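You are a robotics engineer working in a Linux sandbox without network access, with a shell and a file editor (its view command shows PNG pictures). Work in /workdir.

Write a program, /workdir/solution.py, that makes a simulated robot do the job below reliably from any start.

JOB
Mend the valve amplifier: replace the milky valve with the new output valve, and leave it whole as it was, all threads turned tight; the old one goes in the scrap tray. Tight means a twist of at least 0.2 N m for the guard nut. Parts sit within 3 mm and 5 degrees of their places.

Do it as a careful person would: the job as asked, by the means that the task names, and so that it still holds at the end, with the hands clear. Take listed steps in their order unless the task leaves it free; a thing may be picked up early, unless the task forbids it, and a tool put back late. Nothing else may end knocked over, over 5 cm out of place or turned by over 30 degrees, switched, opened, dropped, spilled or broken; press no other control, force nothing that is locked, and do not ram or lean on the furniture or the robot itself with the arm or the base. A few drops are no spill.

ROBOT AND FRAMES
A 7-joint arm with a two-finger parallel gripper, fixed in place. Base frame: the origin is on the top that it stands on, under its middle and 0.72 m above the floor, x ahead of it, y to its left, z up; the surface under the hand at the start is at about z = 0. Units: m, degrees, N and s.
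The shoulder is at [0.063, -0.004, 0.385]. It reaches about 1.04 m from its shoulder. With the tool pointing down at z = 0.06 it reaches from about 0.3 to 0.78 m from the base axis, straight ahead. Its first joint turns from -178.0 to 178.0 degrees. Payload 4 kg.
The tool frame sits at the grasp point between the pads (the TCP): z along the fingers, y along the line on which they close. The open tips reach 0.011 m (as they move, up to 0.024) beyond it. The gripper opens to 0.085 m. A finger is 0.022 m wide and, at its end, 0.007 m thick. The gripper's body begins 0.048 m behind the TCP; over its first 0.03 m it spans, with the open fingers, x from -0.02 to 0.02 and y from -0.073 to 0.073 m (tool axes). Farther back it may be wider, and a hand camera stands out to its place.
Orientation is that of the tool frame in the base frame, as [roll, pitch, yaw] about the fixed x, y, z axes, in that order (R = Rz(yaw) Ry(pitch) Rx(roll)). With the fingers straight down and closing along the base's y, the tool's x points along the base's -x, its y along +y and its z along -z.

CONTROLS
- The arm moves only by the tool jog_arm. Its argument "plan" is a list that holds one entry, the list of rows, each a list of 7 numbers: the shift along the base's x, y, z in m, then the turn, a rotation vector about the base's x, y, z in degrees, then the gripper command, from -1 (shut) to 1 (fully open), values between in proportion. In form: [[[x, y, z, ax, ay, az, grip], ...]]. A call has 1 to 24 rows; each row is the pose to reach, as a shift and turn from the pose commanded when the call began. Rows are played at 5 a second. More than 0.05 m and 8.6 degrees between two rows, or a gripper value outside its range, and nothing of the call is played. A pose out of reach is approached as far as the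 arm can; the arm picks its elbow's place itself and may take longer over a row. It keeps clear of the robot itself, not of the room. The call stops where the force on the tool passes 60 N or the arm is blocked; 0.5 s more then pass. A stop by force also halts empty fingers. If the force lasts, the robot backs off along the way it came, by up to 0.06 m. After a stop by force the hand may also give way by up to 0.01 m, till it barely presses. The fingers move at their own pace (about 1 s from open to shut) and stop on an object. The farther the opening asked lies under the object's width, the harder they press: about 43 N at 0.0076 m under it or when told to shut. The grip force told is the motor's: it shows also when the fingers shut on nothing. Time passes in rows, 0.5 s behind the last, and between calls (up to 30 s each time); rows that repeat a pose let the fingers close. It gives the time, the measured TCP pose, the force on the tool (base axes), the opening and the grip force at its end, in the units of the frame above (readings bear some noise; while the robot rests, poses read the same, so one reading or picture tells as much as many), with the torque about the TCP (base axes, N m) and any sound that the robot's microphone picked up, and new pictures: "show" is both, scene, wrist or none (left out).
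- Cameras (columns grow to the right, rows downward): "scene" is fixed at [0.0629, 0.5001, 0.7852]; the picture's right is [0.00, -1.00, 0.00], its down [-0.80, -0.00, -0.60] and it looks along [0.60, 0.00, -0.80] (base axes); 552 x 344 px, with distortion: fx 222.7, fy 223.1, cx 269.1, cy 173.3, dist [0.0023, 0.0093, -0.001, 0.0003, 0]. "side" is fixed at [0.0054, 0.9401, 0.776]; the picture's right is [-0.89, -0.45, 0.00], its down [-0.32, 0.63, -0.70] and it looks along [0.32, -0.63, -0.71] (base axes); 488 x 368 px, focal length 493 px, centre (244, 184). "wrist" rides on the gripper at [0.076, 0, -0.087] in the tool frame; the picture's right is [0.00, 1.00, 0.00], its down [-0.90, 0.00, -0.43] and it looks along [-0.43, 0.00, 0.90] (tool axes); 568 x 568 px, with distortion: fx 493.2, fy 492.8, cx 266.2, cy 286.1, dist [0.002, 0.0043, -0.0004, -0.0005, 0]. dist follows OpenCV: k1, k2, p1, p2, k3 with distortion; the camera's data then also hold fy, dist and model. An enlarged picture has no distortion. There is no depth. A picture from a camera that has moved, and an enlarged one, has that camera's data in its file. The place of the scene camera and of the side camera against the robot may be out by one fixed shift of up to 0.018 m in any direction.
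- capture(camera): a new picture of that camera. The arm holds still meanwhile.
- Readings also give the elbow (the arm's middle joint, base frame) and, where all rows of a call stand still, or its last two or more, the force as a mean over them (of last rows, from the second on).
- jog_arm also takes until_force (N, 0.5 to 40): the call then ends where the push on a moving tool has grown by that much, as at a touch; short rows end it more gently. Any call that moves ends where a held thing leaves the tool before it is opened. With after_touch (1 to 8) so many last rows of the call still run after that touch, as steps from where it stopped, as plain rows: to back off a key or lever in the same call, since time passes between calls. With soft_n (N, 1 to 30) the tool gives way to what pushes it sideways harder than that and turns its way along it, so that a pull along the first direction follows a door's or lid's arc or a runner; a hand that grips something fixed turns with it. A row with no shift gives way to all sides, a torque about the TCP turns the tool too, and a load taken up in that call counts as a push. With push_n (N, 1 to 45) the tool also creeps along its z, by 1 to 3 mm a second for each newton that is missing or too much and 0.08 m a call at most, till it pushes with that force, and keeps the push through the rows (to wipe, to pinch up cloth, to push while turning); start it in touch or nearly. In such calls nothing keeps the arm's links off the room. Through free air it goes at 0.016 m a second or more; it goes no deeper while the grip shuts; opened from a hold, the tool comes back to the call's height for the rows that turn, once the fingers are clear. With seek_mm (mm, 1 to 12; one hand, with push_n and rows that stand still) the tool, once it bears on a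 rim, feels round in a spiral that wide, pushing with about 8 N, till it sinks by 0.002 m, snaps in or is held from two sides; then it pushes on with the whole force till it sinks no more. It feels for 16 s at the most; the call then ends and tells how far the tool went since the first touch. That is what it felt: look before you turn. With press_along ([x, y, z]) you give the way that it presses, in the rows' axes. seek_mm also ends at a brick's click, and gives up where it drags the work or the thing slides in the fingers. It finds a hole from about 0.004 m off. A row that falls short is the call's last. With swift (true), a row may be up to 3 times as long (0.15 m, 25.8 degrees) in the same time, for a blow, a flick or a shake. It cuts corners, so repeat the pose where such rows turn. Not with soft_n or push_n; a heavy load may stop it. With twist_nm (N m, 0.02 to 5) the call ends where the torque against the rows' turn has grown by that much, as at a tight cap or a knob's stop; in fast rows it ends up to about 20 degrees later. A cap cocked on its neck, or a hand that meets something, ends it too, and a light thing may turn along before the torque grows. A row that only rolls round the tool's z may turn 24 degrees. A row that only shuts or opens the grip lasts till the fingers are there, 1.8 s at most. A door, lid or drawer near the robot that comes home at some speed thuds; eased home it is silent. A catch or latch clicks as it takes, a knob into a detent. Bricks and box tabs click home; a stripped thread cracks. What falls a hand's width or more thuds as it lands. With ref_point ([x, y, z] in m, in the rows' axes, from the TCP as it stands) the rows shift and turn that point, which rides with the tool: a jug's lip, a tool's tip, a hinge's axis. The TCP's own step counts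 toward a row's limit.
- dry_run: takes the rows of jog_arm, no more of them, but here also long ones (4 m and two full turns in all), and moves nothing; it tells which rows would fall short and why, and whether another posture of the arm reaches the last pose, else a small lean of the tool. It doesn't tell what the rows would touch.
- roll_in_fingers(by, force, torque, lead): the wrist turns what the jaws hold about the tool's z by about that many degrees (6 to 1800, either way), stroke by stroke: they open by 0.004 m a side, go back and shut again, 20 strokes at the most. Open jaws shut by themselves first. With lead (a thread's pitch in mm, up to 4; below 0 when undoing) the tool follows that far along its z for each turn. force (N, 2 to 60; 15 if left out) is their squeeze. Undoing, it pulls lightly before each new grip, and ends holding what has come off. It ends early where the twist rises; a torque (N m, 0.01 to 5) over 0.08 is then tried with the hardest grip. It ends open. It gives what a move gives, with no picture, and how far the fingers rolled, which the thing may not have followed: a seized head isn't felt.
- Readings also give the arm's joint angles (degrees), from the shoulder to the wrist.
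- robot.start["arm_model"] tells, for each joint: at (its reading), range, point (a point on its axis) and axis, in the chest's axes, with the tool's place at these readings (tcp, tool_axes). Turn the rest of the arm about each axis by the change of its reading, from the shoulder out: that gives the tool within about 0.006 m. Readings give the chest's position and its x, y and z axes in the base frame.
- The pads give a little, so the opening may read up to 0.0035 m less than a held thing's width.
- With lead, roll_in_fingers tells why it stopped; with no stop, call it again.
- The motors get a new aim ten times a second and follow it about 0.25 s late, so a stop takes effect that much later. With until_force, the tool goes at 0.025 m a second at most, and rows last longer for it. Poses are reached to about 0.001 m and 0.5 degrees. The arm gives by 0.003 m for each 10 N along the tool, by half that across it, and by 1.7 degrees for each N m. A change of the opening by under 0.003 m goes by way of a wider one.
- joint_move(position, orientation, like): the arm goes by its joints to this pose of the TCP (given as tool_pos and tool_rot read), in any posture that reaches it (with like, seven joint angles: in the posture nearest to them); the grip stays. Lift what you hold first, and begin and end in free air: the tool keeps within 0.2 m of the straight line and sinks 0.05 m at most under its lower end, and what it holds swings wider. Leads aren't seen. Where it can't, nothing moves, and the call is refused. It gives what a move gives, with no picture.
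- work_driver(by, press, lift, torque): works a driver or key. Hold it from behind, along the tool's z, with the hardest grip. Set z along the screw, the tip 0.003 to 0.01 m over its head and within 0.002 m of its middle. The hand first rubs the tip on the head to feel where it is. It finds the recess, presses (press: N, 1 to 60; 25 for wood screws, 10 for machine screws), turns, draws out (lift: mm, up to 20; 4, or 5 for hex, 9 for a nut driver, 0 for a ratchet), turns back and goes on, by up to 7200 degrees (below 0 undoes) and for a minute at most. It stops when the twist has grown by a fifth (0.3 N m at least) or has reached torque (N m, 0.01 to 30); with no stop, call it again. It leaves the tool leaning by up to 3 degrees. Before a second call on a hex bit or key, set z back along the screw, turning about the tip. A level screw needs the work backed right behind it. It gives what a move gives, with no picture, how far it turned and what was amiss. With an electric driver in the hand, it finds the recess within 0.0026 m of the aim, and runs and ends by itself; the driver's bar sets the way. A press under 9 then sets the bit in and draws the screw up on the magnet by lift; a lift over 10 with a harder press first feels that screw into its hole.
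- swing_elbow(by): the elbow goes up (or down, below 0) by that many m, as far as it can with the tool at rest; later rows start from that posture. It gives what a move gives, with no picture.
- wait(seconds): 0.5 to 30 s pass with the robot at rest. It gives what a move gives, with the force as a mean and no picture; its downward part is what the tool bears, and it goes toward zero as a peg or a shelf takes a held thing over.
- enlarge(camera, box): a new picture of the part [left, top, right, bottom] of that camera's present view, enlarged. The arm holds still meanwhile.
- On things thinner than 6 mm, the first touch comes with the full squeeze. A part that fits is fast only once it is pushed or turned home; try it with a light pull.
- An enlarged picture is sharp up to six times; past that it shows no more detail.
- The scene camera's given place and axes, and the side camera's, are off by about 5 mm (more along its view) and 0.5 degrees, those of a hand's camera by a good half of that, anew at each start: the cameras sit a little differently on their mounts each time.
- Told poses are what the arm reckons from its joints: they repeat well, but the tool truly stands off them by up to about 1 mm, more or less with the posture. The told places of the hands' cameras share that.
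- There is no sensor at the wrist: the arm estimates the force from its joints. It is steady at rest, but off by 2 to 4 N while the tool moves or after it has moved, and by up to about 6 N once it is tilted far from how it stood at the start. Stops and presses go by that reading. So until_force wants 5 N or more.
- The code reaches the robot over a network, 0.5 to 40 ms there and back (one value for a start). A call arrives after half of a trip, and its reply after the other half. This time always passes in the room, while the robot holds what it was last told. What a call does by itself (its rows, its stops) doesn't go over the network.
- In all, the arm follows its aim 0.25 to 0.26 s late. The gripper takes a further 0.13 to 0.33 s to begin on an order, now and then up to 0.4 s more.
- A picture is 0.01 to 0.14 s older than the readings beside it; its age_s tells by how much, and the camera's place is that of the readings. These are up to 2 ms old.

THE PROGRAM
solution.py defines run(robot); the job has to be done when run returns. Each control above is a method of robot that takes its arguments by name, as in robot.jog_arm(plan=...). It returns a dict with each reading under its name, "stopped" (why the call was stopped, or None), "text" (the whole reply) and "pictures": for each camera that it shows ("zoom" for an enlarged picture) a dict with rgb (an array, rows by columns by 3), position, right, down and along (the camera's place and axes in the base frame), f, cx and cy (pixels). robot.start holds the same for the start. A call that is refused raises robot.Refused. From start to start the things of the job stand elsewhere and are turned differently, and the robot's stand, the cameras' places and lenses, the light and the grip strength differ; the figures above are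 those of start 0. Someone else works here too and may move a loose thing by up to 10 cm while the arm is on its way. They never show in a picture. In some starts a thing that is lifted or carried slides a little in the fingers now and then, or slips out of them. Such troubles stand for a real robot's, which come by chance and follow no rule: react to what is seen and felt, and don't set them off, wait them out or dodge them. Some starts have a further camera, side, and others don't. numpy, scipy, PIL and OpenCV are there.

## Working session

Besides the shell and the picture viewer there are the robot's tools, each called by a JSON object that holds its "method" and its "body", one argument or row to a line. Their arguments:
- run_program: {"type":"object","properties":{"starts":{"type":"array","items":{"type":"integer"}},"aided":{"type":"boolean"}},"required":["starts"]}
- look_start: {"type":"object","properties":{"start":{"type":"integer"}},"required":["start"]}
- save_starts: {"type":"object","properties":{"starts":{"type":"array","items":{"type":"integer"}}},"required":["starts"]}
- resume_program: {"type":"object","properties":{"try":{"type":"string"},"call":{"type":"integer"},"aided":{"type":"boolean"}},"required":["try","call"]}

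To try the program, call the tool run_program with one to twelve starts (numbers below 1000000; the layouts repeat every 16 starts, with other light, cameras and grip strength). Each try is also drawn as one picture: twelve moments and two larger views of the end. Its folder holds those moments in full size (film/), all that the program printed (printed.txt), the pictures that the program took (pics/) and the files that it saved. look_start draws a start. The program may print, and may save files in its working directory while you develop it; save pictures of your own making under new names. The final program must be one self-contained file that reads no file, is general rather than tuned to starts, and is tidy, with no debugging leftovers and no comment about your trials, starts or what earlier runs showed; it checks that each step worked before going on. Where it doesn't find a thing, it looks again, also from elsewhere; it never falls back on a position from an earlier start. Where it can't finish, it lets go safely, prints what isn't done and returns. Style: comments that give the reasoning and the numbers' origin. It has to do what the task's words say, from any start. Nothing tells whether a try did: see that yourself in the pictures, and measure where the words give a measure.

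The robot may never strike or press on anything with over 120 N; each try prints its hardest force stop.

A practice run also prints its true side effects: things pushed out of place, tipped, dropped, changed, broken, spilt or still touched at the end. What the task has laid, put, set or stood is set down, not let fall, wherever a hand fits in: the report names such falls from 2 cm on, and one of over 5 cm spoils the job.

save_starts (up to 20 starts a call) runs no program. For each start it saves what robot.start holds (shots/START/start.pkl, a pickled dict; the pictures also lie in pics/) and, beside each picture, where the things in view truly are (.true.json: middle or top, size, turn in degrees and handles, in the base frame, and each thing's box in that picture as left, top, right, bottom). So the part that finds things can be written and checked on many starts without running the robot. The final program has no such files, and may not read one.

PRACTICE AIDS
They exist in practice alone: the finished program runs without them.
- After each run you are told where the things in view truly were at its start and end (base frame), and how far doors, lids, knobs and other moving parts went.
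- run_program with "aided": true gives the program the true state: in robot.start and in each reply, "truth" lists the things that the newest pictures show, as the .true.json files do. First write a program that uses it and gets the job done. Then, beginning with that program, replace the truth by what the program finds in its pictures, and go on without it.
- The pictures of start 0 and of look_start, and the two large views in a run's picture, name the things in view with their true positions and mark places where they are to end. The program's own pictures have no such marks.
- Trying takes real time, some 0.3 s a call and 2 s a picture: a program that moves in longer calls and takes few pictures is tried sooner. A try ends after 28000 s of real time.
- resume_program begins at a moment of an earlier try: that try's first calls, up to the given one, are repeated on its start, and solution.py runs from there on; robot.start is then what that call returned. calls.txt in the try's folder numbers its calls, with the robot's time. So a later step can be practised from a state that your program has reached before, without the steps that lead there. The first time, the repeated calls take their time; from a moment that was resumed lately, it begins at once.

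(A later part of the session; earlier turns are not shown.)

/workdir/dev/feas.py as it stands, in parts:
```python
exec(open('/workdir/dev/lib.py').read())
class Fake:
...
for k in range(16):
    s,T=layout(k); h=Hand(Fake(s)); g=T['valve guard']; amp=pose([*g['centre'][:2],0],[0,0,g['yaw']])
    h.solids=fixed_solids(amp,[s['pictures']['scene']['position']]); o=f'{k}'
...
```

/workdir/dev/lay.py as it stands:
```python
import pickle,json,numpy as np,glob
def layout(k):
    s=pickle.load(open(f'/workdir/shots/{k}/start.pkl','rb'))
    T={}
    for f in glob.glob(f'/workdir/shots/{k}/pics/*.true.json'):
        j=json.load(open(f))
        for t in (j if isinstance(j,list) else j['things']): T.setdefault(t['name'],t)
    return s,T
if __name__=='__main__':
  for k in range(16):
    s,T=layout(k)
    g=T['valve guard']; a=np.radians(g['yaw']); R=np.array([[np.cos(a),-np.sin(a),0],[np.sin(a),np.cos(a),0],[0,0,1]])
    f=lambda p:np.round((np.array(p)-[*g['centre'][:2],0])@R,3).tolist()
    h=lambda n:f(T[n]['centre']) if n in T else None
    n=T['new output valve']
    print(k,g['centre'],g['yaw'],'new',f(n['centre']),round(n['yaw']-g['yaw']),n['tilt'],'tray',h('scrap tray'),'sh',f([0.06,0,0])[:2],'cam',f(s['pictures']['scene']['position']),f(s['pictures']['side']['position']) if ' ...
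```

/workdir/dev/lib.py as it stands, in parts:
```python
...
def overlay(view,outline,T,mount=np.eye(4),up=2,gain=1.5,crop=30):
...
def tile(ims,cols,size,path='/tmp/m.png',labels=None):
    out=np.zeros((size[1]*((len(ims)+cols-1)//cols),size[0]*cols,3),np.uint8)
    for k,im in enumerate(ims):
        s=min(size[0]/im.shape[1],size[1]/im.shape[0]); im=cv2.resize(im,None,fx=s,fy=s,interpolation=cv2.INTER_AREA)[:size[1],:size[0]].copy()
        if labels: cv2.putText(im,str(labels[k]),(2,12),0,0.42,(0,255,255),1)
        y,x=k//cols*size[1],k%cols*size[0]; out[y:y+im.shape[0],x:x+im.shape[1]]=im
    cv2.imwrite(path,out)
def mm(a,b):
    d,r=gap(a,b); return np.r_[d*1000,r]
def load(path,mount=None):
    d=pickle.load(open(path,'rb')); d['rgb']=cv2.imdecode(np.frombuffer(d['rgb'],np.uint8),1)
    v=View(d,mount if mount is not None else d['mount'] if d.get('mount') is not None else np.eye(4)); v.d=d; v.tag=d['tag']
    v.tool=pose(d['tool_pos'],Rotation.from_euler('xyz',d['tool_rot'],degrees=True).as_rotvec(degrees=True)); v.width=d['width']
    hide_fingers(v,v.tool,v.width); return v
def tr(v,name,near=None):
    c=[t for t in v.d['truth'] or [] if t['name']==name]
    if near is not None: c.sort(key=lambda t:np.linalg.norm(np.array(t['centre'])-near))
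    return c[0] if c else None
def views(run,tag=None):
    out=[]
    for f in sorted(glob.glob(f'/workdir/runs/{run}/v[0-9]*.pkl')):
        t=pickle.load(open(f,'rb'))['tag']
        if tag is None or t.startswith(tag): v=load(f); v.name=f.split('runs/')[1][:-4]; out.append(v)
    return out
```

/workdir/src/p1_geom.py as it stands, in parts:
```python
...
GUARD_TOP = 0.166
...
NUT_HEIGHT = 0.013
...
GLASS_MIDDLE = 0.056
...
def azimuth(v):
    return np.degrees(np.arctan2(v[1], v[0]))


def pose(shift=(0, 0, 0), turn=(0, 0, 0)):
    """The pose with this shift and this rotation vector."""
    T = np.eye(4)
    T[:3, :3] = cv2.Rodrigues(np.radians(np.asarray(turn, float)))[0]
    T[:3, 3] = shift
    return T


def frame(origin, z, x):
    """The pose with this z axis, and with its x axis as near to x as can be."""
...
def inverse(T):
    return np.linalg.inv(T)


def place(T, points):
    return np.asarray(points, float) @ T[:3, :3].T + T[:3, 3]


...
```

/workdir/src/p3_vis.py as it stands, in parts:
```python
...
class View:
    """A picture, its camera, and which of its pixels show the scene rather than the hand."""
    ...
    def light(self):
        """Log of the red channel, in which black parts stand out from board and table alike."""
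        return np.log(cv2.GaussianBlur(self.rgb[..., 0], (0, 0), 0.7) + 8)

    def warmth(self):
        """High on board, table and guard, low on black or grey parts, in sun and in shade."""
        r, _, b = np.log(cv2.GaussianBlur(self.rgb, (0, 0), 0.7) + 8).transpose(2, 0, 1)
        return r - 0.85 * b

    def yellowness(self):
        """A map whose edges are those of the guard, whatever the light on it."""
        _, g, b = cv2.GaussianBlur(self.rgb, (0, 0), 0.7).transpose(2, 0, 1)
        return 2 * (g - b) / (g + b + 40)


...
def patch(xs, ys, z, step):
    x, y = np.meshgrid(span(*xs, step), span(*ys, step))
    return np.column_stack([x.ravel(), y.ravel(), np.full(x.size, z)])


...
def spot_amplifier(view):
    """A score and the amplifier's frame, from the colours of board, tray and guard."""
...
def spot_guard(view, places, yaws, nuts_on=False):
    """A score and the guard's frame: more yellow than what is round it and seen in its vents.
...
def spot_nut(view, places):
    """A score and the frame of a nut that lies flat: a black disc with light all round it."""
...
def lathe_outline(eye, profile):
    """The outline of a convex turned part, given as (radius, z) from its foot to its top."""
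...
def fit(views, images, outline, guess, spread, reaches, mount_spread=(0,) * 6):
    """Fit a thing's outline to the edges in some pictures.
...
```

```bash
cd /workdir && cat > /tmp/b.py <<'E'
exec(open('/workdir/dev/lib.py').read())
runs=['014_start0']+['016_start%d'%k for k in range(1,13)]
ims=[]
for r in runs:
    F,M=pickle.load(open(f'runs/{r}/cal.pk','rb'))
    v=views(r,'nut')[0]; v.camera=v.camera@M
    N=F@pose([-0.105,0,NUT_HEIGHT])
    out=[]
    for im in (v.light(),v.warmth(),v.warmth()+0.5*v.light()):
        T,_,s=fit([v],[im],nut_outline,N,(0.002,0.002,0.0001,0,0,0),(0.003,0.002,0.001,0.0007))
        out.append('%s %.2f'%(mm(np.eye(4),inverse(N)@T)[:3],s))
    T2,_,s=fit([v],[im],nut_outline,N,(0.002,0.002,0.002,0,0,0),(0.003,0.002,0.001,0.0007))
    sc,S=spot_nut(v,place(N,patch((-0.01,0.01),(-0.01,0.01),0,0.004)))
    print(r,*out,'free z',mm(np.eye(4),inverse(N)@T2)[:3],'spot %.2f'%sc,mm(np.eye(4),inverse(N)@S)[:2])
    ims.append(overlay(v,nut_outline,T,up=1,gain=2))
tile(ims,5,(330,330))
E
python3 /tmp/b.py
```

```text
014_start0 [-0.11  0.6   0.  ] 0.54 [-0.21  0.69 -0.  ] 0.56 [-0.02  0.61 -0.  ] 0.53 free z [ 0.65  0.91 -0.78] spot 0.93 [1.99 1.11]
016_start1 [0.61 0.97 0.  ] 0.58 [0.48 0.93 0.  ] 0.62 [0.57 0.96 0.  ] 0.61 free z [0.51 0.96 0.07] spot 0.93 [2.94 1.05]
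016_start2 [-0.31  0.64 -0.  ] 0.65 [-0.66  0.39  0.  ] 0.64 [-0.4   0.59 -0.  ] 0.60 free z [-0.29  0.6  -0.09] spot 0.90 [2.   0.74]
016_start3 [-0.2   0.06 -0.  ] 0.55 [-0.51  0.57 -0.  ] 0.56 [-0.25  0.14 -0.  ] 0.60 free z [ 1.71  0.59 -2.4 ] spot 0.94 [1.68 0.43]
016_start4 [ 0.15 -0.19  0.01] 0.53 [ 0.06  0.04 -0.  ] 0.52 [ 0.13 -0.02  0.  ] 0.51 free z [ 2.06  0.3  -2.17] spot 0.94 [2.62 0.74]
016_start5 [0.41 0.6  0.  ] 0.54 [0.37 0.45 0.  ] 0.55 [0.36 0.59 0.  ] 0.49 free z [0.17 0.56 0.31] spot 0.93 [2.63 0.11]
016_start6 [ 0.08 -0.4  -0.  ] 0.41 [-0.41 -0.45  0.  ] 0.53 [-0.25 -0.66  0.  ] 0.60 free z [ 0.34 -0.28 -0.55] spot 0.90 [2.43 0.23]
016_start7 [0.09 0.01 0.01] 0.55 [-0.07  0.13  0.01] 0.57 [0.07 0.02 0.  ] 0.59 free z [0.11 0.1  0.06] spot 0.94 [3.33 0.66]
016_start8 [ 0.56 -0.55  0.  ] 0.58 [0.49 0.39 0.  ] 0.55 [0.5  0.27 0.  ] 0.58 free z [ 2.53 -0.04 -2.39] spot 0.94 [2.94 0.43]
016_start9 [ 0.37 -0.1  -0.  ] 0.51 [ 0.23  0.01 -0.  ] 0.52 [ 0.29 -0.06 -0.  ] 0.47 free z [ 1.81  0.36 -1.65] spot 0.93 [2.63 0.74]
016_start10 [0.76 0.34 0.  ] 0.48 [ 0.53 -0.19  0.  ] 0.54 [ 0.88 -0.03 -0.  ] 0.45 free z [ 1.38 -0.04 -0.84] spot 0.92 [ 3.34 -0.22]
016_start11 [ 0.43  0.37 -0.  ] 0.49 [ 0.37  1.01 -0.  ] 0.51 [0.4  1.31 0.  ] 0.50 free z [0.27 1.3  0.2 ] spot 0.93 [2.63 1.37]
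016_start12 [-0.47  0.17 -0.  ] 0.53 [-0.48  0.32 -0.  ] 0.60 [-0.43  0.28 -0.  ] 0.58 free z [ 1.37  0.57 -2.08] spot 0.94 [1.68 1.06]
```

View /tmp/m.png

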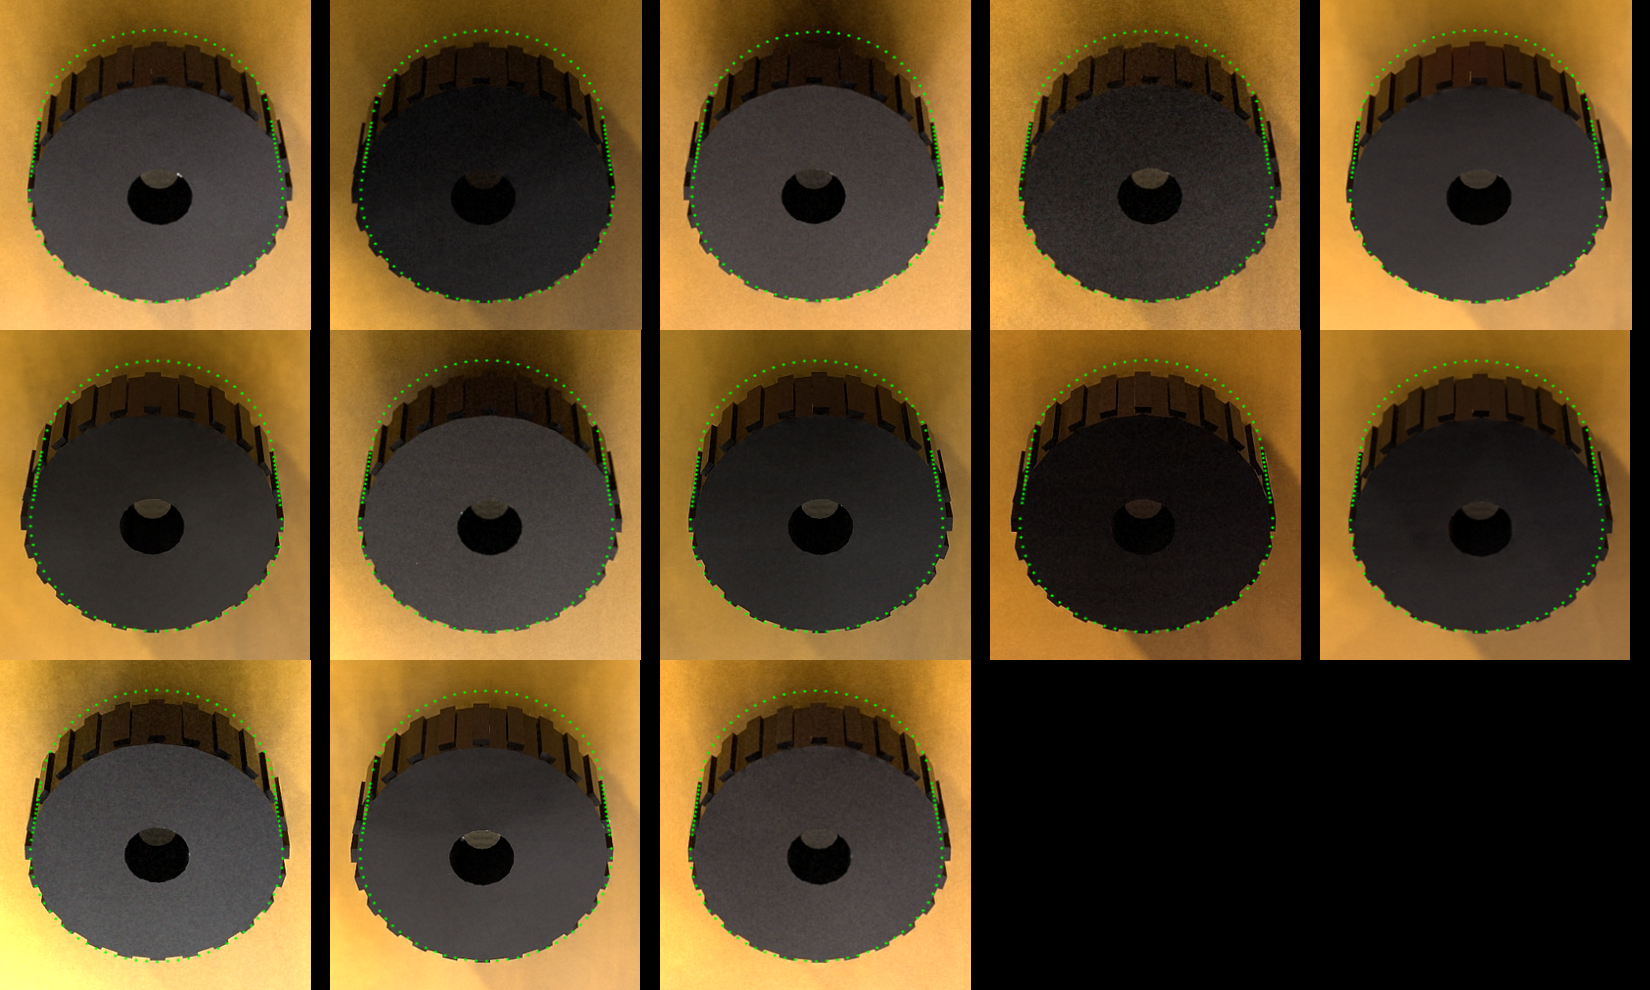

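```bash
cd /workdir && cat > /tmp/b.py <<'E'
exec(open('/workdir/dev/lib.py').read())
runs=['014_start0']+['016_start%d'%k for k in range(1,13)]
D=[]
for r in runs:
    F,M=pickle.load(open(f'runs/{r}/cal.pk','rb'))
    v=views(r,'nut')[0]; v.camera=v.camera@M
    D.append((v,F@pose([-0.105,0,NUT_HEIGHT]),v.warmth()+0.5*v.light()))
for R in (0.013,0.0132,0.0134):
  for h in (0.009,0.0095,0.010,0.0105,0.011):
    o=lambda eye:lathe_outline(eye,[(R,-h),(R,0)])
    res=[]
    for v,N,im in D:
        T,_,s=fit([v],[im],o,N,(0.002,0.002,0.0001,0,0,0),(0.003,0.002,0.001,0.0007))
        res.append([*mm(np.eye(4),inverse(N)@T)[:2],s])
    print(R,h,np.mean(res,0),np.std(res,0))
E
python3 /tmp/b.py; cat > /tmp/a.py <<'E'
exec(open('/workdir/dev/lib.py').read())
vs=views('016_start*','held1')+views('014*','held1')+views('015*','held1')+views('016_start*','held3')[:8]
def vgrasp(theta,along=GLASS_MIDDLE,roll=0,depth=0.011):
    s,c=np.sin(np.radians(theta)),np.cos(np.radians(theta))
    off=0.024*s+0.011*abs(c)-depth
    return pose(turn=(0,0,roll))@frame(along*Z-off*X+off*c/s*Z, s*X-c*Z, -s*Z-c*X)
ims=[]
for v in vs:
    M=pickle.load(open('runs/'+v.name.split('/')[0]+'/cal.pk','rb'))[1] if not v.name.startswith('015') else np.eye(4)
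    v.camera=v.camera@M
    ims.append(overlay(v,valve_outline,v.tool@inverse(vgrasp(70)),up=1,gain=1.7,crop=0))
tile(ims,5,(340,340),labels=[v.name+' %.4f'%v.width for v in vs])
E
python3 /tmp/a.py
```

```text
0.013 0.009 [0.04 0.34 0.66] [0.36 0.37 0.06]
0.013 0.0095 [0.1  0.3  0.66] [0.36 0.39 0.03]
0.013 0.01 [0.17 0.35 0.65] [0.32 0.38 0.04]
0.013 0.0105 [0.31 0.41 0.59] [0.36 0.33 0.06]
0.013 0.011 [0.45 0.36 0.54] [0.37 0.38 0.04]
0.0132 0.009 [-0.11  0.35  0.75] [0.38 0.35 0.04]
0.0132 0.0095 [0.02 0.32 0.72] [0.37 0.38 0.06]
0.0132 0.01 [0.1  0.34 0.64] [0.37 0.4  0.06]
0.0132 0.0105 [0.08 0.33 0.59] [0.41 0.37 0.07]
0.0132 0.011 [-0.06  0.3   0.58] [0.44 0.4  0.06]
0.0134 0.009 [-0.16  0.37  0.72] [0.34 0.36 0.04]
0.0134 0.0095 [-0.18  0.37  0.69] [0.33 0.36 0.05]
0.0134 0.01 [-0.25  0.37  0.69] [0.32 0.36 0.03]
0.0134 0.0105 [-0.38  0.37  0.69] [0.29 0.36 0.04]
0.0134 0.011 [-0.46  0.37  0.72] [0.36 0.36 0.05]
```

View /tmp/m.png

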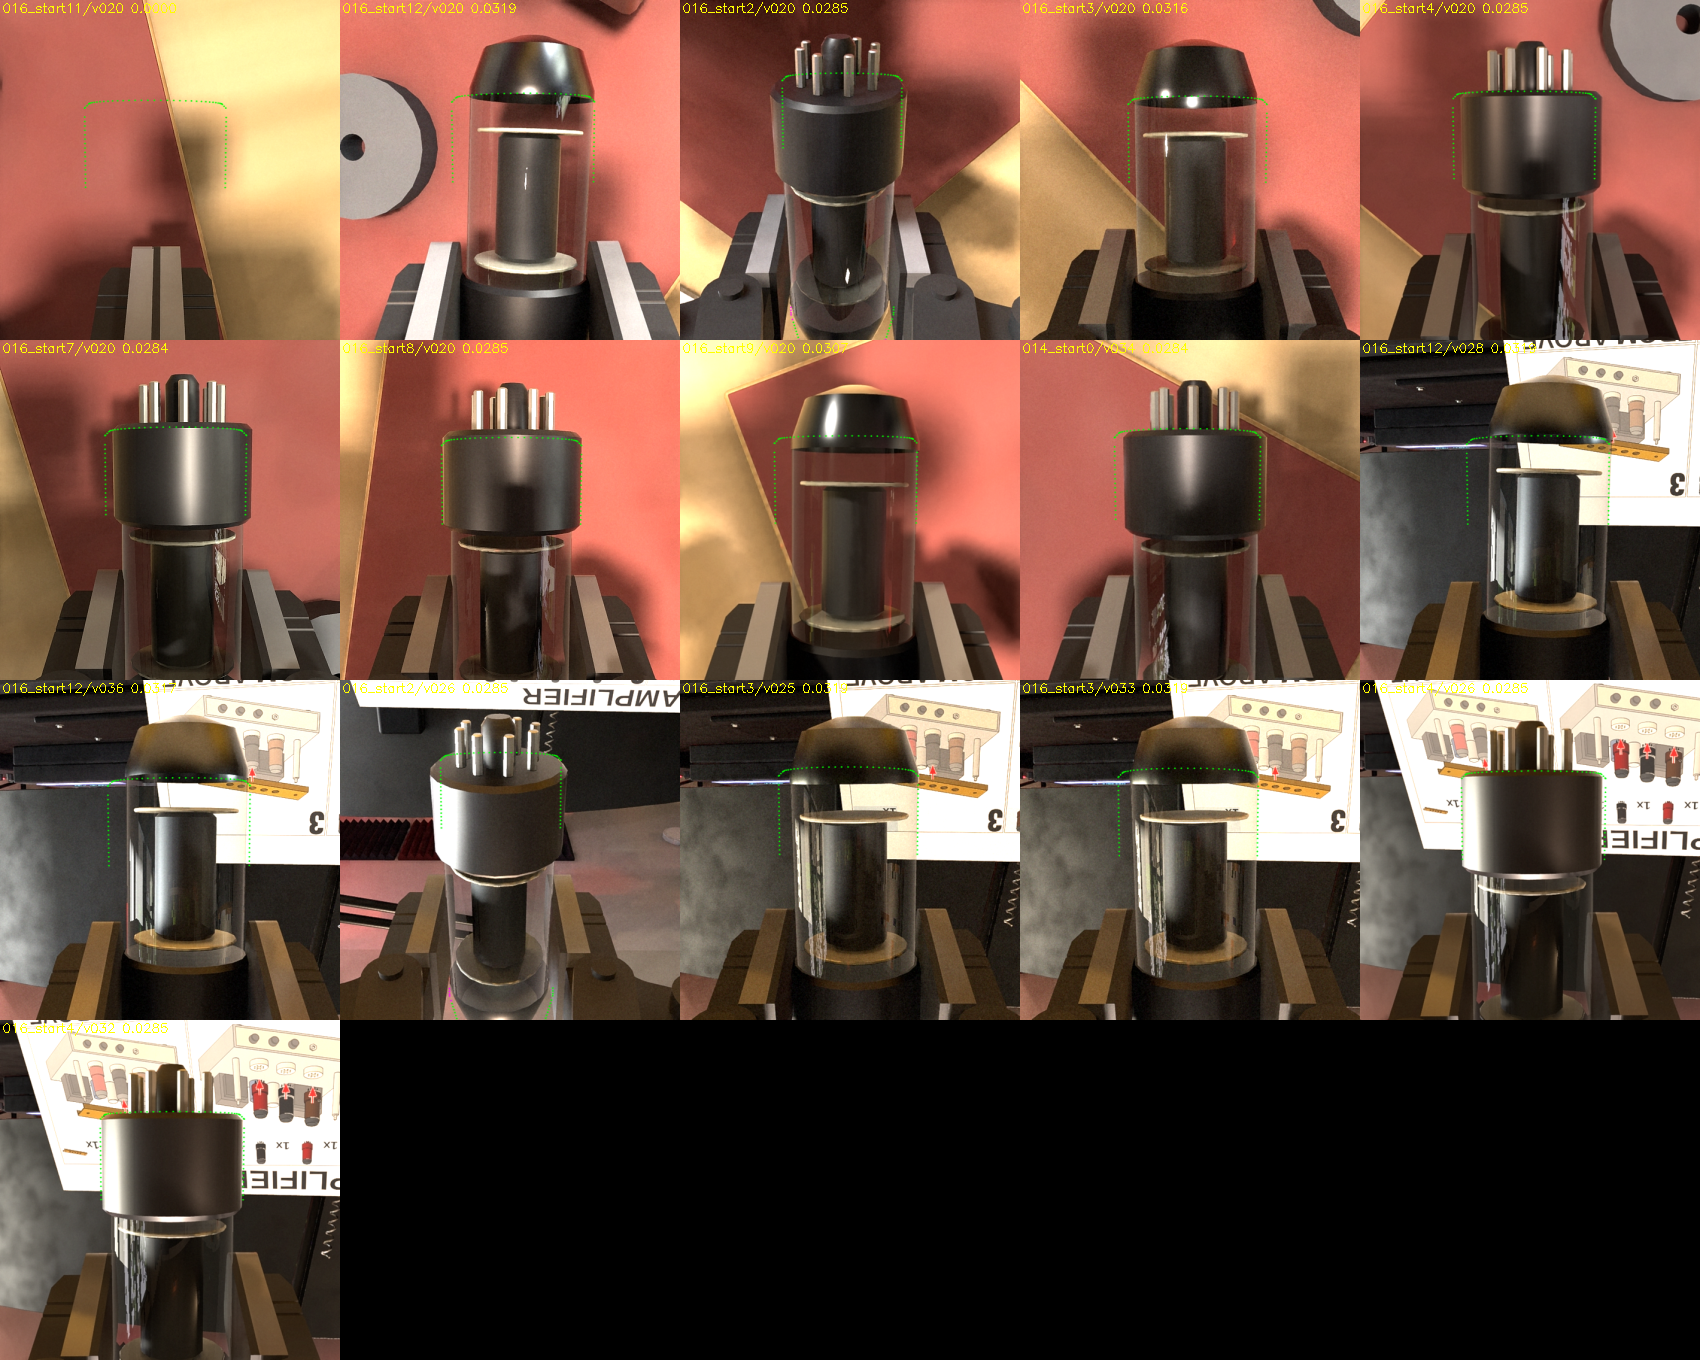

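```bash
cd /workdir && cat > /tmp/a.py <<'E'
exec(open('/workdir/dev/lib.py').read())
for run in ('016_start4','016_start7'):
    s,_=layout(int(run.split('start')[1]))
    tool=pose(s['tool_pos'],Rotation.from_euler('xyz',s['tool_rot'],degrees=True).as_rotvec(degrees=True))
    lens=inverse(tool)@View(s['pictures']['wrist']).camera
    for v in views(run):
        print(v.name,v.tag,mm(np.eye(4),inverse(lens)@inverse(v.tool)@v.camera),v.centre,v.focal,v.rgb.shape,v.d.get('age_s'))
print({k:v for k,v in v.d.items() if k not in('rgb','truth')})
E
python3 /tmp/a.py; sed -n 15,32p runs/016_start4/log.txt | cut -c1-260
```

```text
016_start4/v002 over [ 0.27  0.52  0.41 -0.09 -0.03 -0.  ] [266.2 286.1] [493.2 492.8] (568, 568, 3) 0.07
016_start4/v004 cal [ 0.33  0.99  0.51 -0.07 -0.03 -0.  ] [266.2 286.1] [493.2 492.8] (568, 568, 3) 0.071
016_start4/v006 cal [ 1.88  0.85  0.51 -0.07  0.07  0.03] [266.2 286.1] [493.2 492.8] (568, 568, 3) 0.068
016_start4/v008 cal [ 1.88 -0.39 -0.19  0.02  0.14  0.08] [266.2 286.1] [493.2 492.8] (568, 568, 3) 0.094
016_start4/v010 nut [ 1.56  1.04  0.31 -0.05  0.05  0.05] [268.6 164.5] [1420.4 1420.4] (568, 568, 3) 0.076
016_start4/v012 lying [ 1.66  1.42  0.16 -0.06  0.05 -0.01] [266.2 286.1] [493.2 492.8] (568, 568, 3) 0.078
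016_start4/v015 pregrasp [ 2.14  0.08 -0.02 -0.03  0.1  -0.02] [266.2 286.1] [493.2 492.8] (568, 568, 3) 0.07
016_start4/v018 held0 [ 2.47 -0.05  0.14 -0.08  0.17  0.09] [273.5 291.1] [874.7 874.7] (568, 568, 3) 0.093
016_start4/v020 held1 [ 2.3   0.24  0.2  -0.02  0.19  0.  ] [273.5 291.1] [874.7 874.7] (568, 568, 3) 0.072
016_start4/v022 held2 [ 2.08  0.89  0.17 -0.12  0.1   0.05] [273.5 291.1] [874.7 874.7] (568, 568, 3) 0.068
016_start4/v026 held3 [ 0.26  0.11  1.44 -0.01  0.18  0.03] [273.5 291.1] [874.7 874.7] (568, 568, 3) 0.096
016_start4/v029 held2 [ 1.77  0.82  0.07 -0.11  0.09  0.05] [273.5 291.1] [874.7 874.7] (568, 568, 3) 0.073
016_start4/v032 held3 [ 0.83 -0.05  1.26 -0.05  0.05 -0.01] [273.5 291.1] [874.7 874.7] (568, 568, 3) 0.078
016_start4/v036 held4 [ 1.91  1.1   0.2  -0.13  0.1   0.03] [273.5 291.1] [874.7 874.7] (568, 568, 3) 0.085
016_start4/v040 laid [ 1.91  1.03 -0.08 -0.08  0.11  0.07] [266.2 286.1] [493.2 492.8] (568, 568, 3) 0.087
016_start4/v042 laid [ 1.77  1.03 -0.08 -0.09  0.1   0.08] [266.2 286.1] [493.2 492.8] (568, 568, 3) 0.084
016_start7/v002 over [-0.03 -0.18  0.14 -0.03  0.01 -0.07] [266.2 286.1] [493.2 492.8] (568, 568, 3) 0.045
016_start7/v004 cal [-0.21  0.01 -0.15  0.05  0.02 -0.02] [266.2 286.1] [493.2 492.8] (568, 568, 3) 0.044
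016_start7/v006 cal [ 0.57  1.85  0.77  0.05  0.05 -0.08] [266.2 286.1] [493.2 492.8] (568, 568, 3) 0.023
016_start7/v008 cal [ 2.86  0.74 -0.02  0.05 -0.08 -0.05] [266.2 286.1] [493.2 492.8] (568, 568, 3) 0.045
016_start7/v010 nut [ 0.8   1.33  0.6   0.05 -0.01 -0.06] [274.2 164.5] [1420.4 1420.4] (568, 568, 3) 0.014
016_start7/v012 lying [ 0.62  1.59  0.35  0.07  0.   -0.06] [266.2 286.1] [493.2 492.8] (568, 568, 3) 0.042
016_start7/v015 pregrasp [ 2.66  0.42 -0.13  0.09 -0.03 -0.06] [266.2 286.1] [493.2 492.8] (568, 568, 3) 0.016
016_start7/v018 held0 [ 3.02  0.55  0.26 -0.   -0.03 -0.09] [277.  292.9] [880.4 880.4] (568, 568, 3) 0.044
016_start7/v020 held1 [ 2.72  0.45 -0.13  0.08 -0.05 -0.1 ] [277.  292.9] [880.4 880.4] (568, 568, 3) 0.028
{'position': array([0.38, 0.63, 0.19]), 'right': array([-0.27, -0.96,  0.  ]), 'down': array([-0.96,  0.27,  0.1 ]), 'along': array([-0.09,  0.03, -1.  ]), 'f': 880.4, 'cx': 277.0, 'cy': 292.9, 'age_s': 0.028, 'tool_pos': [0.3363, 0.6416, 0.0799], 'tool_rot': [179.9, -19.9, -15.9], 'width': 0.0284, 'tag': 'held1', 'mount': array([[1., 0., 0., 0.],
       [0., 1., 0., 0.],
       [0., 0., 1., 0.],
       [0., 0., 0., 1.]])}
# spot 0.90184337 [-3.75 -3.75  0.  ] 0.9998476951563912
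# grasp 70 0
13 jog_a t38 {n: 1,end: [0.0,0.0,0.0,0.0,0.0,0.0,42]} | [709.4,269.3,244.8] [179.8,-11.2,44.8] F [-1.96,-1.29,2.22] Mz 0.08 w 0.0425 0.1 [20,55,0,50,-5,65,26] 
14 joint t44 {like: [36,56,0,88,32,24,-68]} | [599.3,304.1,79.3] [180.0,-19.8,-4.0] F [0.7,1.2,1.7] Mz 0.16 w 0.0425 0.0 [36,56,1,88,29,24,-65] 
15 capture pregrasp
16 jog_a t46 {until_force: 8,n: 8,end: [0.0,0.0,-40.0,0.0,0.0,0.0,42]} | [599.4,304.5,39.1] [-179.9,-19.8,-3.9] F [-1.2,-1.0,2.1] Mz 0.15 w 0.0425 0.1 [38,60,3,87,30,20,-67] 
# down None [ 0.43  0.31 -0.21  0.11  0.19  0.13]
17 jog_a t47 {n: 1,end: [0.0,0.0,0.0,0.0,0.0,0.0,0]} | [599.3,304.3,39.2] [-179.9,-19.9,-3.9] F [-1.29,-1.14,2.29] Mz 0.11 w 0.0285 38.4 [38,60,4,87,30,20,-67] 
# w 0.0285
18 enlarge held0
# held0 w 0.0285 (array([10.58,  0.2 , 19.99]), 91, -94.0, 'exp tilt 90')
19 jog_a t49 {n: 4,end: [0.0,0.0,40.0,0.0,0.0,0.0,0]} | [598.6,304.4,79.8] [-179.9,-19.8,-4.0] F [-0.6,1.1,0.3] Mz 0.02 w 0.0285 37.6 [36,55,2,88,29,24,-65] 
20 enlarge held1
# held1 w 0.0285 (array([10.47,  0.29, 19.5 ]), 91, -94.0, 'exp tilt 90')
21 joint t51 {like: [33,46,0,118,51,-5,-39]} | [458.0,289.5,85.5] [-179.6,-20.1,45.0] F [0.8,0.6,2.3] Mz -0.02 w 0.0285 37.4 [33,46,0,118,51,-6,-40] 
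22 enlarge held2
# held2 w 0.0285 (array([10.62,  0.49, 19.32]), 91, -45.0, 'exp tilt 90')
23 jog_a t54 {n: 7,end: [0.0,0.0,210.0,0.0,0.0,0.0,0]} | [457.7,288.6,295.3] [-179.6,-20.0,44.9] F [-0.8,0.1,-0.2] Mz -0.09 w 0.0285 38.5 [-2,28,-50,108,33,37,-19] 
```

```bash
cd /workdir && cat > /tmp/a.py <<'E'
exec(open('/workdir/dev/lib.py').read())
for run in ['014_start0']+['016_start%d'%k for k in (2,3,4,7,8,9,12)]:
    vs=views(run)
    A=np.vstack([np.hstack([v.tool[:3,:3],np.eye(3)]) for v in vs]); y=np.concatenate([v.camera[:3,3]-v.tool[:3,3] for v in vs])
    x=np.linalg.lstsq(A,y,rcond=None)[0]; r=(y-A@x).reshape(-1,3)*1000
    print(run,len(vs),'a',x[:3]*1000,'b',x[3:]*1000,'res',r.std(0),np.abs(r).max(0))
    if run=='016_start4':
        for v,q in zip(vs,r): print('   ',v.tag,v.tool[:3,3],q)
    e=[]
    for v in vs:
        if v.tag.startswith('held') and tr(v,'new output valve') and v.width>0.02:
            e.append(place(inverse(v.tool),tr(v,'new output valve')['centre'])*1000)
    print('    held',np.array(e).T)
E
python3 /tmp/a.py
```

```text
014_start0 10 a [ 76.4    0.12 -86.71] b [1.45 0.14 0.24] res [0.14 0.11 0.16] [0.31 0.21 0.22]
    held [[10.42 10.43  9.33]
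 [ 0.13 -0.93  0.1 ]
 [20.14 21.18 20.11]]
016_start2 11 a [ 76.3   -0.   -86.71] b [-0.09 -1.37  0.25] res [0.11 0.14 0.14] [0.23 0.25 0.26]
    held [[11.3  11.7  13.15 11.8 ]
 [-0.05  0.24 -0.21 -0.33]
 [12.9  12.5  12.8  12.52]]
016_start3 16 a [ 76.31   0.01 -86.73] b [1.39 0.44 0.21] res [0.12 0.15 0.17] [0.3  0.33 0.43]
    held [[11.03 10.67 10.24 10.17 10.73 10.53 11.33]
 [-0.27  0.15  0.58  0.21 -0.09  0.26  0.09]
 [20.22 20.38 20.65 18.83 18.56 18.72 18.84]]
016_start4 16 a [ 76.31  -0.07 -86.65] b [-0.11 -1.13  0.24] res [0.18 0.15 0.16] [0.43 0.27 0.27]
    over [0.52 0.08 0.36] [-0.12  0.18 -0.26]
    cal [0.5  0.12 0.27] [ 0.2  -0.08 -0.03]
    cal [0.53 0.12 0.27] [ 0.08  0.04 -0.09]
    cal [0.53 0.09 0.27] [0.02 0.16 0.01]
    nut [0.59 0.18 0.22] [-0.21  0.2   0.17]
    lying [0.71 0.27 0.24] [-0.43 -0.14  0.24]
    pregrasp [0.6  0.3  0.08] [0.06 0.12 0.08]
    held0 [0.6  0.3  0.04] [ 0.15 -0.21 -0.09]
    held1 [0.6  0.3  0.08] [-0.13 -0.02 -0.12]
    held2 [0.46 0.29 0.09] [ 0.21 -0.11 -0.04]
    held3 [0.51 0.12 0.26] [-0.08 -0.27 -0.08]
    held2 [0.46 0.29 0.08] [0.04 0.16 0.06]
    held3 [0.51 0.12 0.26] [ 0.33  0.15 -0.27]
    held4 [0.44 0.31 0.09] [-0.05 -0.14 -0.04]
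    laid [0.44 0.31 0.13] [ 0.02 -0.07  0.23]
    laid [0.44 0.31 0.13] [-0.08  0.03  0.23]
    held [[10.58 10.47 10.62  9.91 10.25  9.15  9.98]
 [ 0.2   0.29  0.49  0.16  0.13  0.14  0.4 ]
 [19.99 19.5  19.32 19.93 19.51 19.88 19.63]]
016_start7 9 a [ 76.41  -0.1  -87.02] b [-0.52 -1.43 -0.1 ] res [0.13 0.17 0.15] [0.19 0.28 0.22]
    held [[10.73 10.87]
 [-0.23 -0.19]
 [20.51 20.85]]
016_start8 10 a [ 76.32   0.07 -86.47] b [ 0.97 -0.54  0.48] res [0.14 0.17 0.15] [0.23 0.3  0.31]
    held [[11.23 11.14 10.85]
 [ 0.01  0.65  0.16]
 [20.36 20.61 20.01]]
016_start9 10 a [ 76.35  -0.02 -86.61] b [-0.32 -1.12  0.28] res [0.17 0.13 0.13] [0.34 0.28 0.28]
    held [[10.72 11.17 11.41]
 [ 0.44 -0.21 -0.21]
 [20.36 20.64 19.97]]
016_start12 16 a [ 76.34   0.02 -86.55] b [0.31 0.98 0.37] res [0.12 0.12 0.17] [0.28 0.24 0.31]
    held [[11.1  11.52 12.26 11.9  12.11 11.49 12.22]
 [ 1.16  1.67 -0.52  0.64 -0.08  0.5  -0.51]
 [24.84 24.13 24.72 24.41 25.27 26.04 26.8 ]]
```

```bash
cd /workdir && python3 - <<'E'
p='dev/lib.py'; s=open(p).read()
s=s.replace("""    v=View(d,mount if""","""    tool=pose(d['tool_pos'],Rotation.from_euler('xyz',d['tool_rot'],degrees=True).as_rotvec(degrees=True))
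    d['position']=place(tool,d.get('lens',[0.0763,0,-0.0867]))
    v=View(d,mount if""")
open(p,'w').write(s)
E
cat > /tmp/a.py <<'E'
exec(open('/workdir/dev/lib.py').read())
ims=[]; E=[]
for run in ['014_start0']+['016_start%d'%k for k in range(1,13)]:
    v=views(run,'over')[0]
    g=tr(v,'valve guard'); G=pose([*g['centre'][:2],GUARD_TOP],[0,0,g['yaw']])
    sc,amp=spot_amplifier(v)
    pl=place(amp,patch((-0.036,0.036),(-0.018,0.018),GUARD_TOP,0.004))
    s,T=spot_guard(v,pl,azimuth(amp[:3,0])+np.array([-4,-2,0,2,4]),True)
    vs=[v]+views(run,'cal'); IM=[-w.yellowness() for w in vs]
    F,M,sh=fit(vs,IM,guard_outline,T,(0.005,0.005,0.0003,0,0,1),(0.005,0.004,0.003,0.002,0.0012,0.001),(0.003,0.003,0.004)+(0.4,)*3)
    per=[]
    for w,im in zip(vs,IM):
        w.camera=w.camera@M
        Fk,_,_=fit([w],[im],guard_outline,F,(0.003,0.003,0,0,0,1),(0.002,0.0012,0.001)); per.append(mm(np.eye(4),inverse(F)@Fk)[[0,1,5]])
    v=views(run,'nut')[0]; v.camera=v.camera@M; N=F@pose([-0.105,0,NUT_HEIGHT])
    o=lambda eye:lathe_outline(eye,[(0.0132,-0.009),(0.0132,0)])
    Tn,_,s=fit([v],[v.warmth()+0.5*v.light()],o,N,(0.002,0.002,0.0001,0,0,0),(0.003,0.002,0.001,0.0007))
    E.append(np.r_[mm(np.eye(4),inverse(G)@F)[[0,1,5]],mm(np.eye(4),inverse(N)@Tn)[:2]])
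    print(run,'fit',E[-1],'M',mm(np.eye(4),M),'%.2f'%sh,np.abs(per).max(0))
    pickle.dump((F,M),open(f'runs/{run}/cal.pk','wb'))
print(np.mean(E,0),np.std(E,0))
E
python3 /tmp/a.py
```

```text
014_start0 fit [-0.04  0.56  0.39 -0.24  0.75] M [-0.23 -0.28  3.97 -0.   -0.22 -0.02] 0.71 [0.04 0.14 0.17]
016_start1 fit [ 0.74 -1.23  0.37  0.74  1.06] M [ 0.16  2.66 -0.25  0.27 -0.23 -0.03] 0.74 [0.26 0.08 0.07]
016_start2 fit [ 0.78 -0.07 -0.01 -0.58  0.29] M [ 1.98  2.5  -8.28 -0.22 -0.03  0.07] 0.72 [0.13 0.15 0.16]
016_start3 fit [ 0.26 -0.58  0.22 -0.55  0.51] M [-0.67  1.97 -0.64  0.02  0.06 -0.12] 0.74 [0.23 0.22 0.24]
016_start4 fit [0.15 0.26 0.27 0.16 0.43] M [-1.4  -0.81  1.72 -0.1  -0.06  0.06] 0.72 [0.05 0.07 0.13]
016_start5 fit [-0.02  0.72  0.22  0.63  0.65] M [ 2.03  1.92 -1.04  0.35 -0.04 -0.39] 0.72 [0.26 0.14 0.12]
016_start6 fit [-0.14 -0.98 -0.4  -0.99 -0.35] M [-0.68 -1.26  1.1  -0.34 -0.49  0.19] 0.73 [0.14 0.03 0.1 ]
016_start7 fit [-0.37 -0.07  0.03  0.4  -0.17] M [-3.32  0.24  0.23  0.02 -0.29  0.07] 0.82 [0.14 0.07 0.1 ]
016_start8 fit [-0.39 -0.08  0.02  0.62  0.44] M [ 0.41  1.31 -0.27  0.35 -0.27 -0.05] 0.76 [0.27 0.19 0.13]
016_start9 fit [ 0.08 -0.12  0.02  0.08  1.11] M [ 0.31 -1.82  1.61  0.09 -0.43 -0.15] 0.67 [0.29 0.17 0.28]
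016_start10 fit [ 0.26  0.17 -0.12  0.37  0.11] M [ 1.22 -0.39  0.52  0.2  -0.14  0.12] 0.74 [0.05 0.1  0.16]
016_start11 fit [-0.34  0.42  0.09  0.39  0.66] M [ 1.88 -1.05 -2.82  0.25 -0.12 -0.1 ] 0.76 [0.38 0.   0.11]
016_start12 fit [ 0.57  0.17  0.16 -0.23  0.72] M [-1.61  0.31 -2.09 -0.03 -0.17  0.08] 0.73 [0.05 0.05 0.12]
[ 0.12 -0.06  0.1   0.06  0.48] [0.38 0.55 0.2  0.52 0.41]
```

```bash
cd /workdir && for r in 003 004 005 006 007 008; do echo == $r; grep -h -i -E "roll" runs/${r}_start0/calls.txt | cut -c1-150 | head -8; grep -h -i -E "roll" runs/${r}_start0/printed.txt | cut -c1-420 | head -8; done; cat dev/e2.py | head -60
```

```text
== 003
== 004
5 74.0 s roll_in_fingers
7 145.3 s roll_in_fingers
9 215.9 s roll_in_fingers
11 246.5 s roll_in_fingers
fingers rolled: -720.0
{'stopped': None, 'time': 74.0, 'tool_pos': [0.2909, 0.2854, 0.1927], 'tool_rot': [-179.7, -0.2, 180.0], 'ft_force': [0.3, 0.2, 0.8], 'mean force': [0.42, 0.27, 0.73], 'moment': [-0.19, 0.0, 0.0], 'gripper_width': 0.0384, 'finger_force': 0.0, 'joint angles': [20.1, 34.6, -43.5, 117.3, 35.7, 42.2, 93.8], 'elbow': [0.2841, 0.0741, 0.733], 'chest position': [-0.0001, 0.0, 0.3848], 'chest axes': [[1.0, 0.0, 0.0], [0.0, 1
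fingers rolled: -720.0
{'stopped': None, 'time': 145.3, 'tool_pos': [0.29, 0.2859, 0.194], 'tool_rot': [-179.1, -0.4, 180.0], 'ft_force': [0.6, -0.5, 0.9], 'mean force': [0.63, -0.6, 0.98], 'moment': [0.06, 0.24, -0.05], 'gripper_width': 0.0384, 'finger_force': 0.1, 'joint angles': [17.9, 36.4, -47.7, 116.6, 38.6, 45.1, 90.6], 'elbow': [0.296, 0.0691, 0.726], 'chest position': [-0.0001, 0.0, 0.3848], 'chest axes': [[1.0, 0.0, 0.0], [0.0, 1
fingers rolled: -720.0
{'stopped': 'it has come off its thread and is still held', 'time': 215.9, 'tool_pos': [0.2906, 0.2854, 0.2014], 'tool_rot': [-178.9, -0.2, 179.5], 'ft_force': [0.1, -1.1, -0.7], 'moment': [0.03, 0.06, -0.05], 'gripper_width': 0.026, 'finger_force': 42.4, 'joint angles': [16.9, 36.1, -49.5, 116.1, 38.4, 46.8, 90.1], 'elbow': [0.2959, 0.0631, 0.728], 'chest position': [-0.0001, 0.0, 0.3848], 'chest axes': [[1.0, 0.0, 
fingers rolled: -139.0
{'stopped': 'it turns too hard, or the strokes slip, at about 0.71 N m', 'time': 246.5, 'tool_pos': [0.291, 0.2855, 0.2017], 'tool_rot': [-179.0, -0.3, 177.9], 'ft_force': [0.4, -0.3, 0.3], 'mean force': [0.39, -0.25, 0.23], 'moment': [-0.02, 0.13, 0.02], 'gripper_width': 0.0388, 'finger_force': 0.1, 'joint angles': [16.8, 36.0, -49.4, 116.0, 38.1, 46.7, 89.1], 'elbow': [0.295, 0.0632, 0.7282], 'chest position': [-0.
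== 005
3 74.6 s roll_in_fingers
4 145.1 s roll_in_fingers
5 212.6 s roll_in_fingers
16 299.5 s roll_in_fingers
17 370.1 s roll_in_fingers
18 438.4 s roll_in_fingers
roll | time: 74.6 tool_pos: [0.2904, 0.2851, 0.1933] tool_rot: [-179.9, 0.0, -90.0] ft_force: [-1.0, -0.9, 0.6] mean force: [-0.75, -0.86, 0.53] moment: [0.1, -0.16, 0.06] gripper_width: 0.0384 finger_force: 0.1 joint angles: [8.0, 46.9, -67.1, 117.4, 54.8, 55.5, 165.0] fingers rolled: -810.0 strokes: 6
roll | time: 145.1 tool_pos: [0.2903, 0.2849, 0.1951] tool_rot: [-179.4, 0.3, -89.9] ft_force: [-0.3, 0.4, 1.1] mean force: [-0.28, 0.4, 1.12] moment: [0.02, -0.01, -0.03] gripper_width: 0.0384 finger_force: 0.2 joint angles: [7.0, 48.2, -69.7, 117.9, 56.9, 57.2, 162.8] fingers rolled: -720.0 strokes: 5
roll | time: 212.6 tool_pos: [0.2911, 0.2854, 0.2017] tool_rot: [180.0, 0.5, -90.2] ft_force: [0.6, 0.0, -0.2] moment: [0.05, 0.09, -0.05] gripper_width: 0.026 finger_force: 43.2 joint angles: [5.8, 48.7, -71.8, 117.1, 56.2, 58.9, 163.3] fingers rolled: -720.0 strokes: 5 stopped: it has come off its thread and is still held
roll | time: 299.5 tool_pos: [0.2904, 0.4962, 0.1946] tool_rot: [-179.4, 0.3, -100.2] ft_force: [-0.3, 0.3, 0.3] mean force: [-0.42, 0.39, 0.47] moment: [-0.07, -0.13, 0.02] gripper_width: 0.0388 finger_force: 0.2 joint angles: [37.5, 57.3, -56.6, 81.1, 49.9, 68.0, 159.3] fingers rolled: -800.0 strokes: 5
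roll | time: 370.1 tool_pos: [0.291, 0.4956, 0.1967] tool_rot: [179.6, 0.9, -100.4] ft_force: [-0.7, -0.2, -1.7] mean force: [-0.54, -0.31, -1.77] moment: [-0.06, -0.04, 0.03] gripper_width: 0.0388 finger_force: 0.1 joint angles: [36.6, 56.9, -56.7, 81.4, 48.9, 67.1, 160.1] fingers rolled: -720.0 strokes: 5
roll | time: 438.4 tool_pos: [0.2906, 0.4948, 0.2046] tool_rot: [179.3, 1.0, -100.9] ft_force: [-1.3, -0.2, -1.1] moment: [-0.01, -0.21, 0.11] gripper_width: 0.026 finger_force: 42.9 joint angles: [36.2, 56.3, -57.1, 81.2, 48.1, 67.7, 160.1] fingers rolled: -720.0 strokes: 5 stopped: it has come off its thread and is still held
== 006
== 007
== 008
def run(robot):
    a=Arm(robot)
    R0=frame(-Z,[0,1,0])
    R0=frame(-Z,[-1,0,0])
    n=np.array([0.29,0.285,0.191])
    a.go(n+[0,0,0.06],R0,grip=0.0)
    a.snap('above')
    print(a.go(n,R0)['text'])
    a.snap('at')
    for i in range(4):
        r=a.take(robot.roll_in_fingers(by=-720,force=30,torque=1.0,lead=-0.8))
        print(r['text']); print({k:v for k,v in r.items() if k not in('text','truth')}); 
        r=robot.capture(camera='wrist')
        print([ (t['centre'],t['yaw']) for t in truth(r,'guard nut')])
        cv2.imwrite(f'r{i}.png',r['pictures']['wrist']['rgb'][:,:,::-1])
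```

```bash
cd /workdir && grep -l "276\|stroke" dev/e*.py; cat dev/e10.py | head -70; head -c 5000 runs/013_start4/printed.txt
```

```text
dev/e9.py
def run(robot):
    a=Arm(robot)
    R0=frame(-Z,[-1,0,0])
    if a.q[1]<0:
        for p,like in [([0.4,0.15,0.42],[24,15,0,90,0,75,110])]:
            try:
                brief(a.jm(p,R0,like),'jm')
            except robot.Refused as e:
                print('refused',e)
        for k in range(2):
            try:
                brief(a.take(robot.swing_elbow(by=0.5)),'swing')
            except robot.Refused as e:
                print('refused',e)
        return
    side=robot.start['pictures']['side']
    P=np.array([0.2,0.56,0.33]); al=unit(P-side['position'])
    rt=unit(np.cross(al,Z)); dn=np.cross(al,rt)
    z=-Z; h=unit(al*[1,1,0])
    R=frame(unit(dn+0.0*al),al)
    R=frame(unit(-Z*0.94-h*0.34),al)
    a.go(P,R,grip=1); brief(a.rep)
    q=project(side,P-R[:,2]*0.03)
    for w in (0.085,0.06,0.04,0.03,0.0):
        brief(hold(a,G(w))); a.snap(f'g{int(w*1000)}','side',[q[0]-90,q[1]-68,q[0]+90,q[1]+68]); a.snap(f'w{int(w*1000)}')
    hold(a,G(0.04)); q=project(side,P-R[:,2]*0.1)
    a.snap('full0','side',[q[0]-180,q[1]-136,q[0]+180,q[1]+136])
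    R2=R@rotv([0,0,90]); a.go(P,R2); brief(a.rep)
    a.snap('full1','side',[q[0]-180,q[1]-136,q[0]+180,q[1]+136])
jm | time 14.6 pos [0.3998,0.1499,0.42] rot [179.8,0.2,-179.9] F [-0.2,-0.5,1.9] M [0.34,-0.05,0.16] w 0.0853 g 0.0 q [-5.5,11.5,-35.5,93.4,6.7,77.0,149.2]
refused 0.5 is not a number from -0.4 to 0.4
refused 0.5 is not a number from -0.4 to 0.4
```

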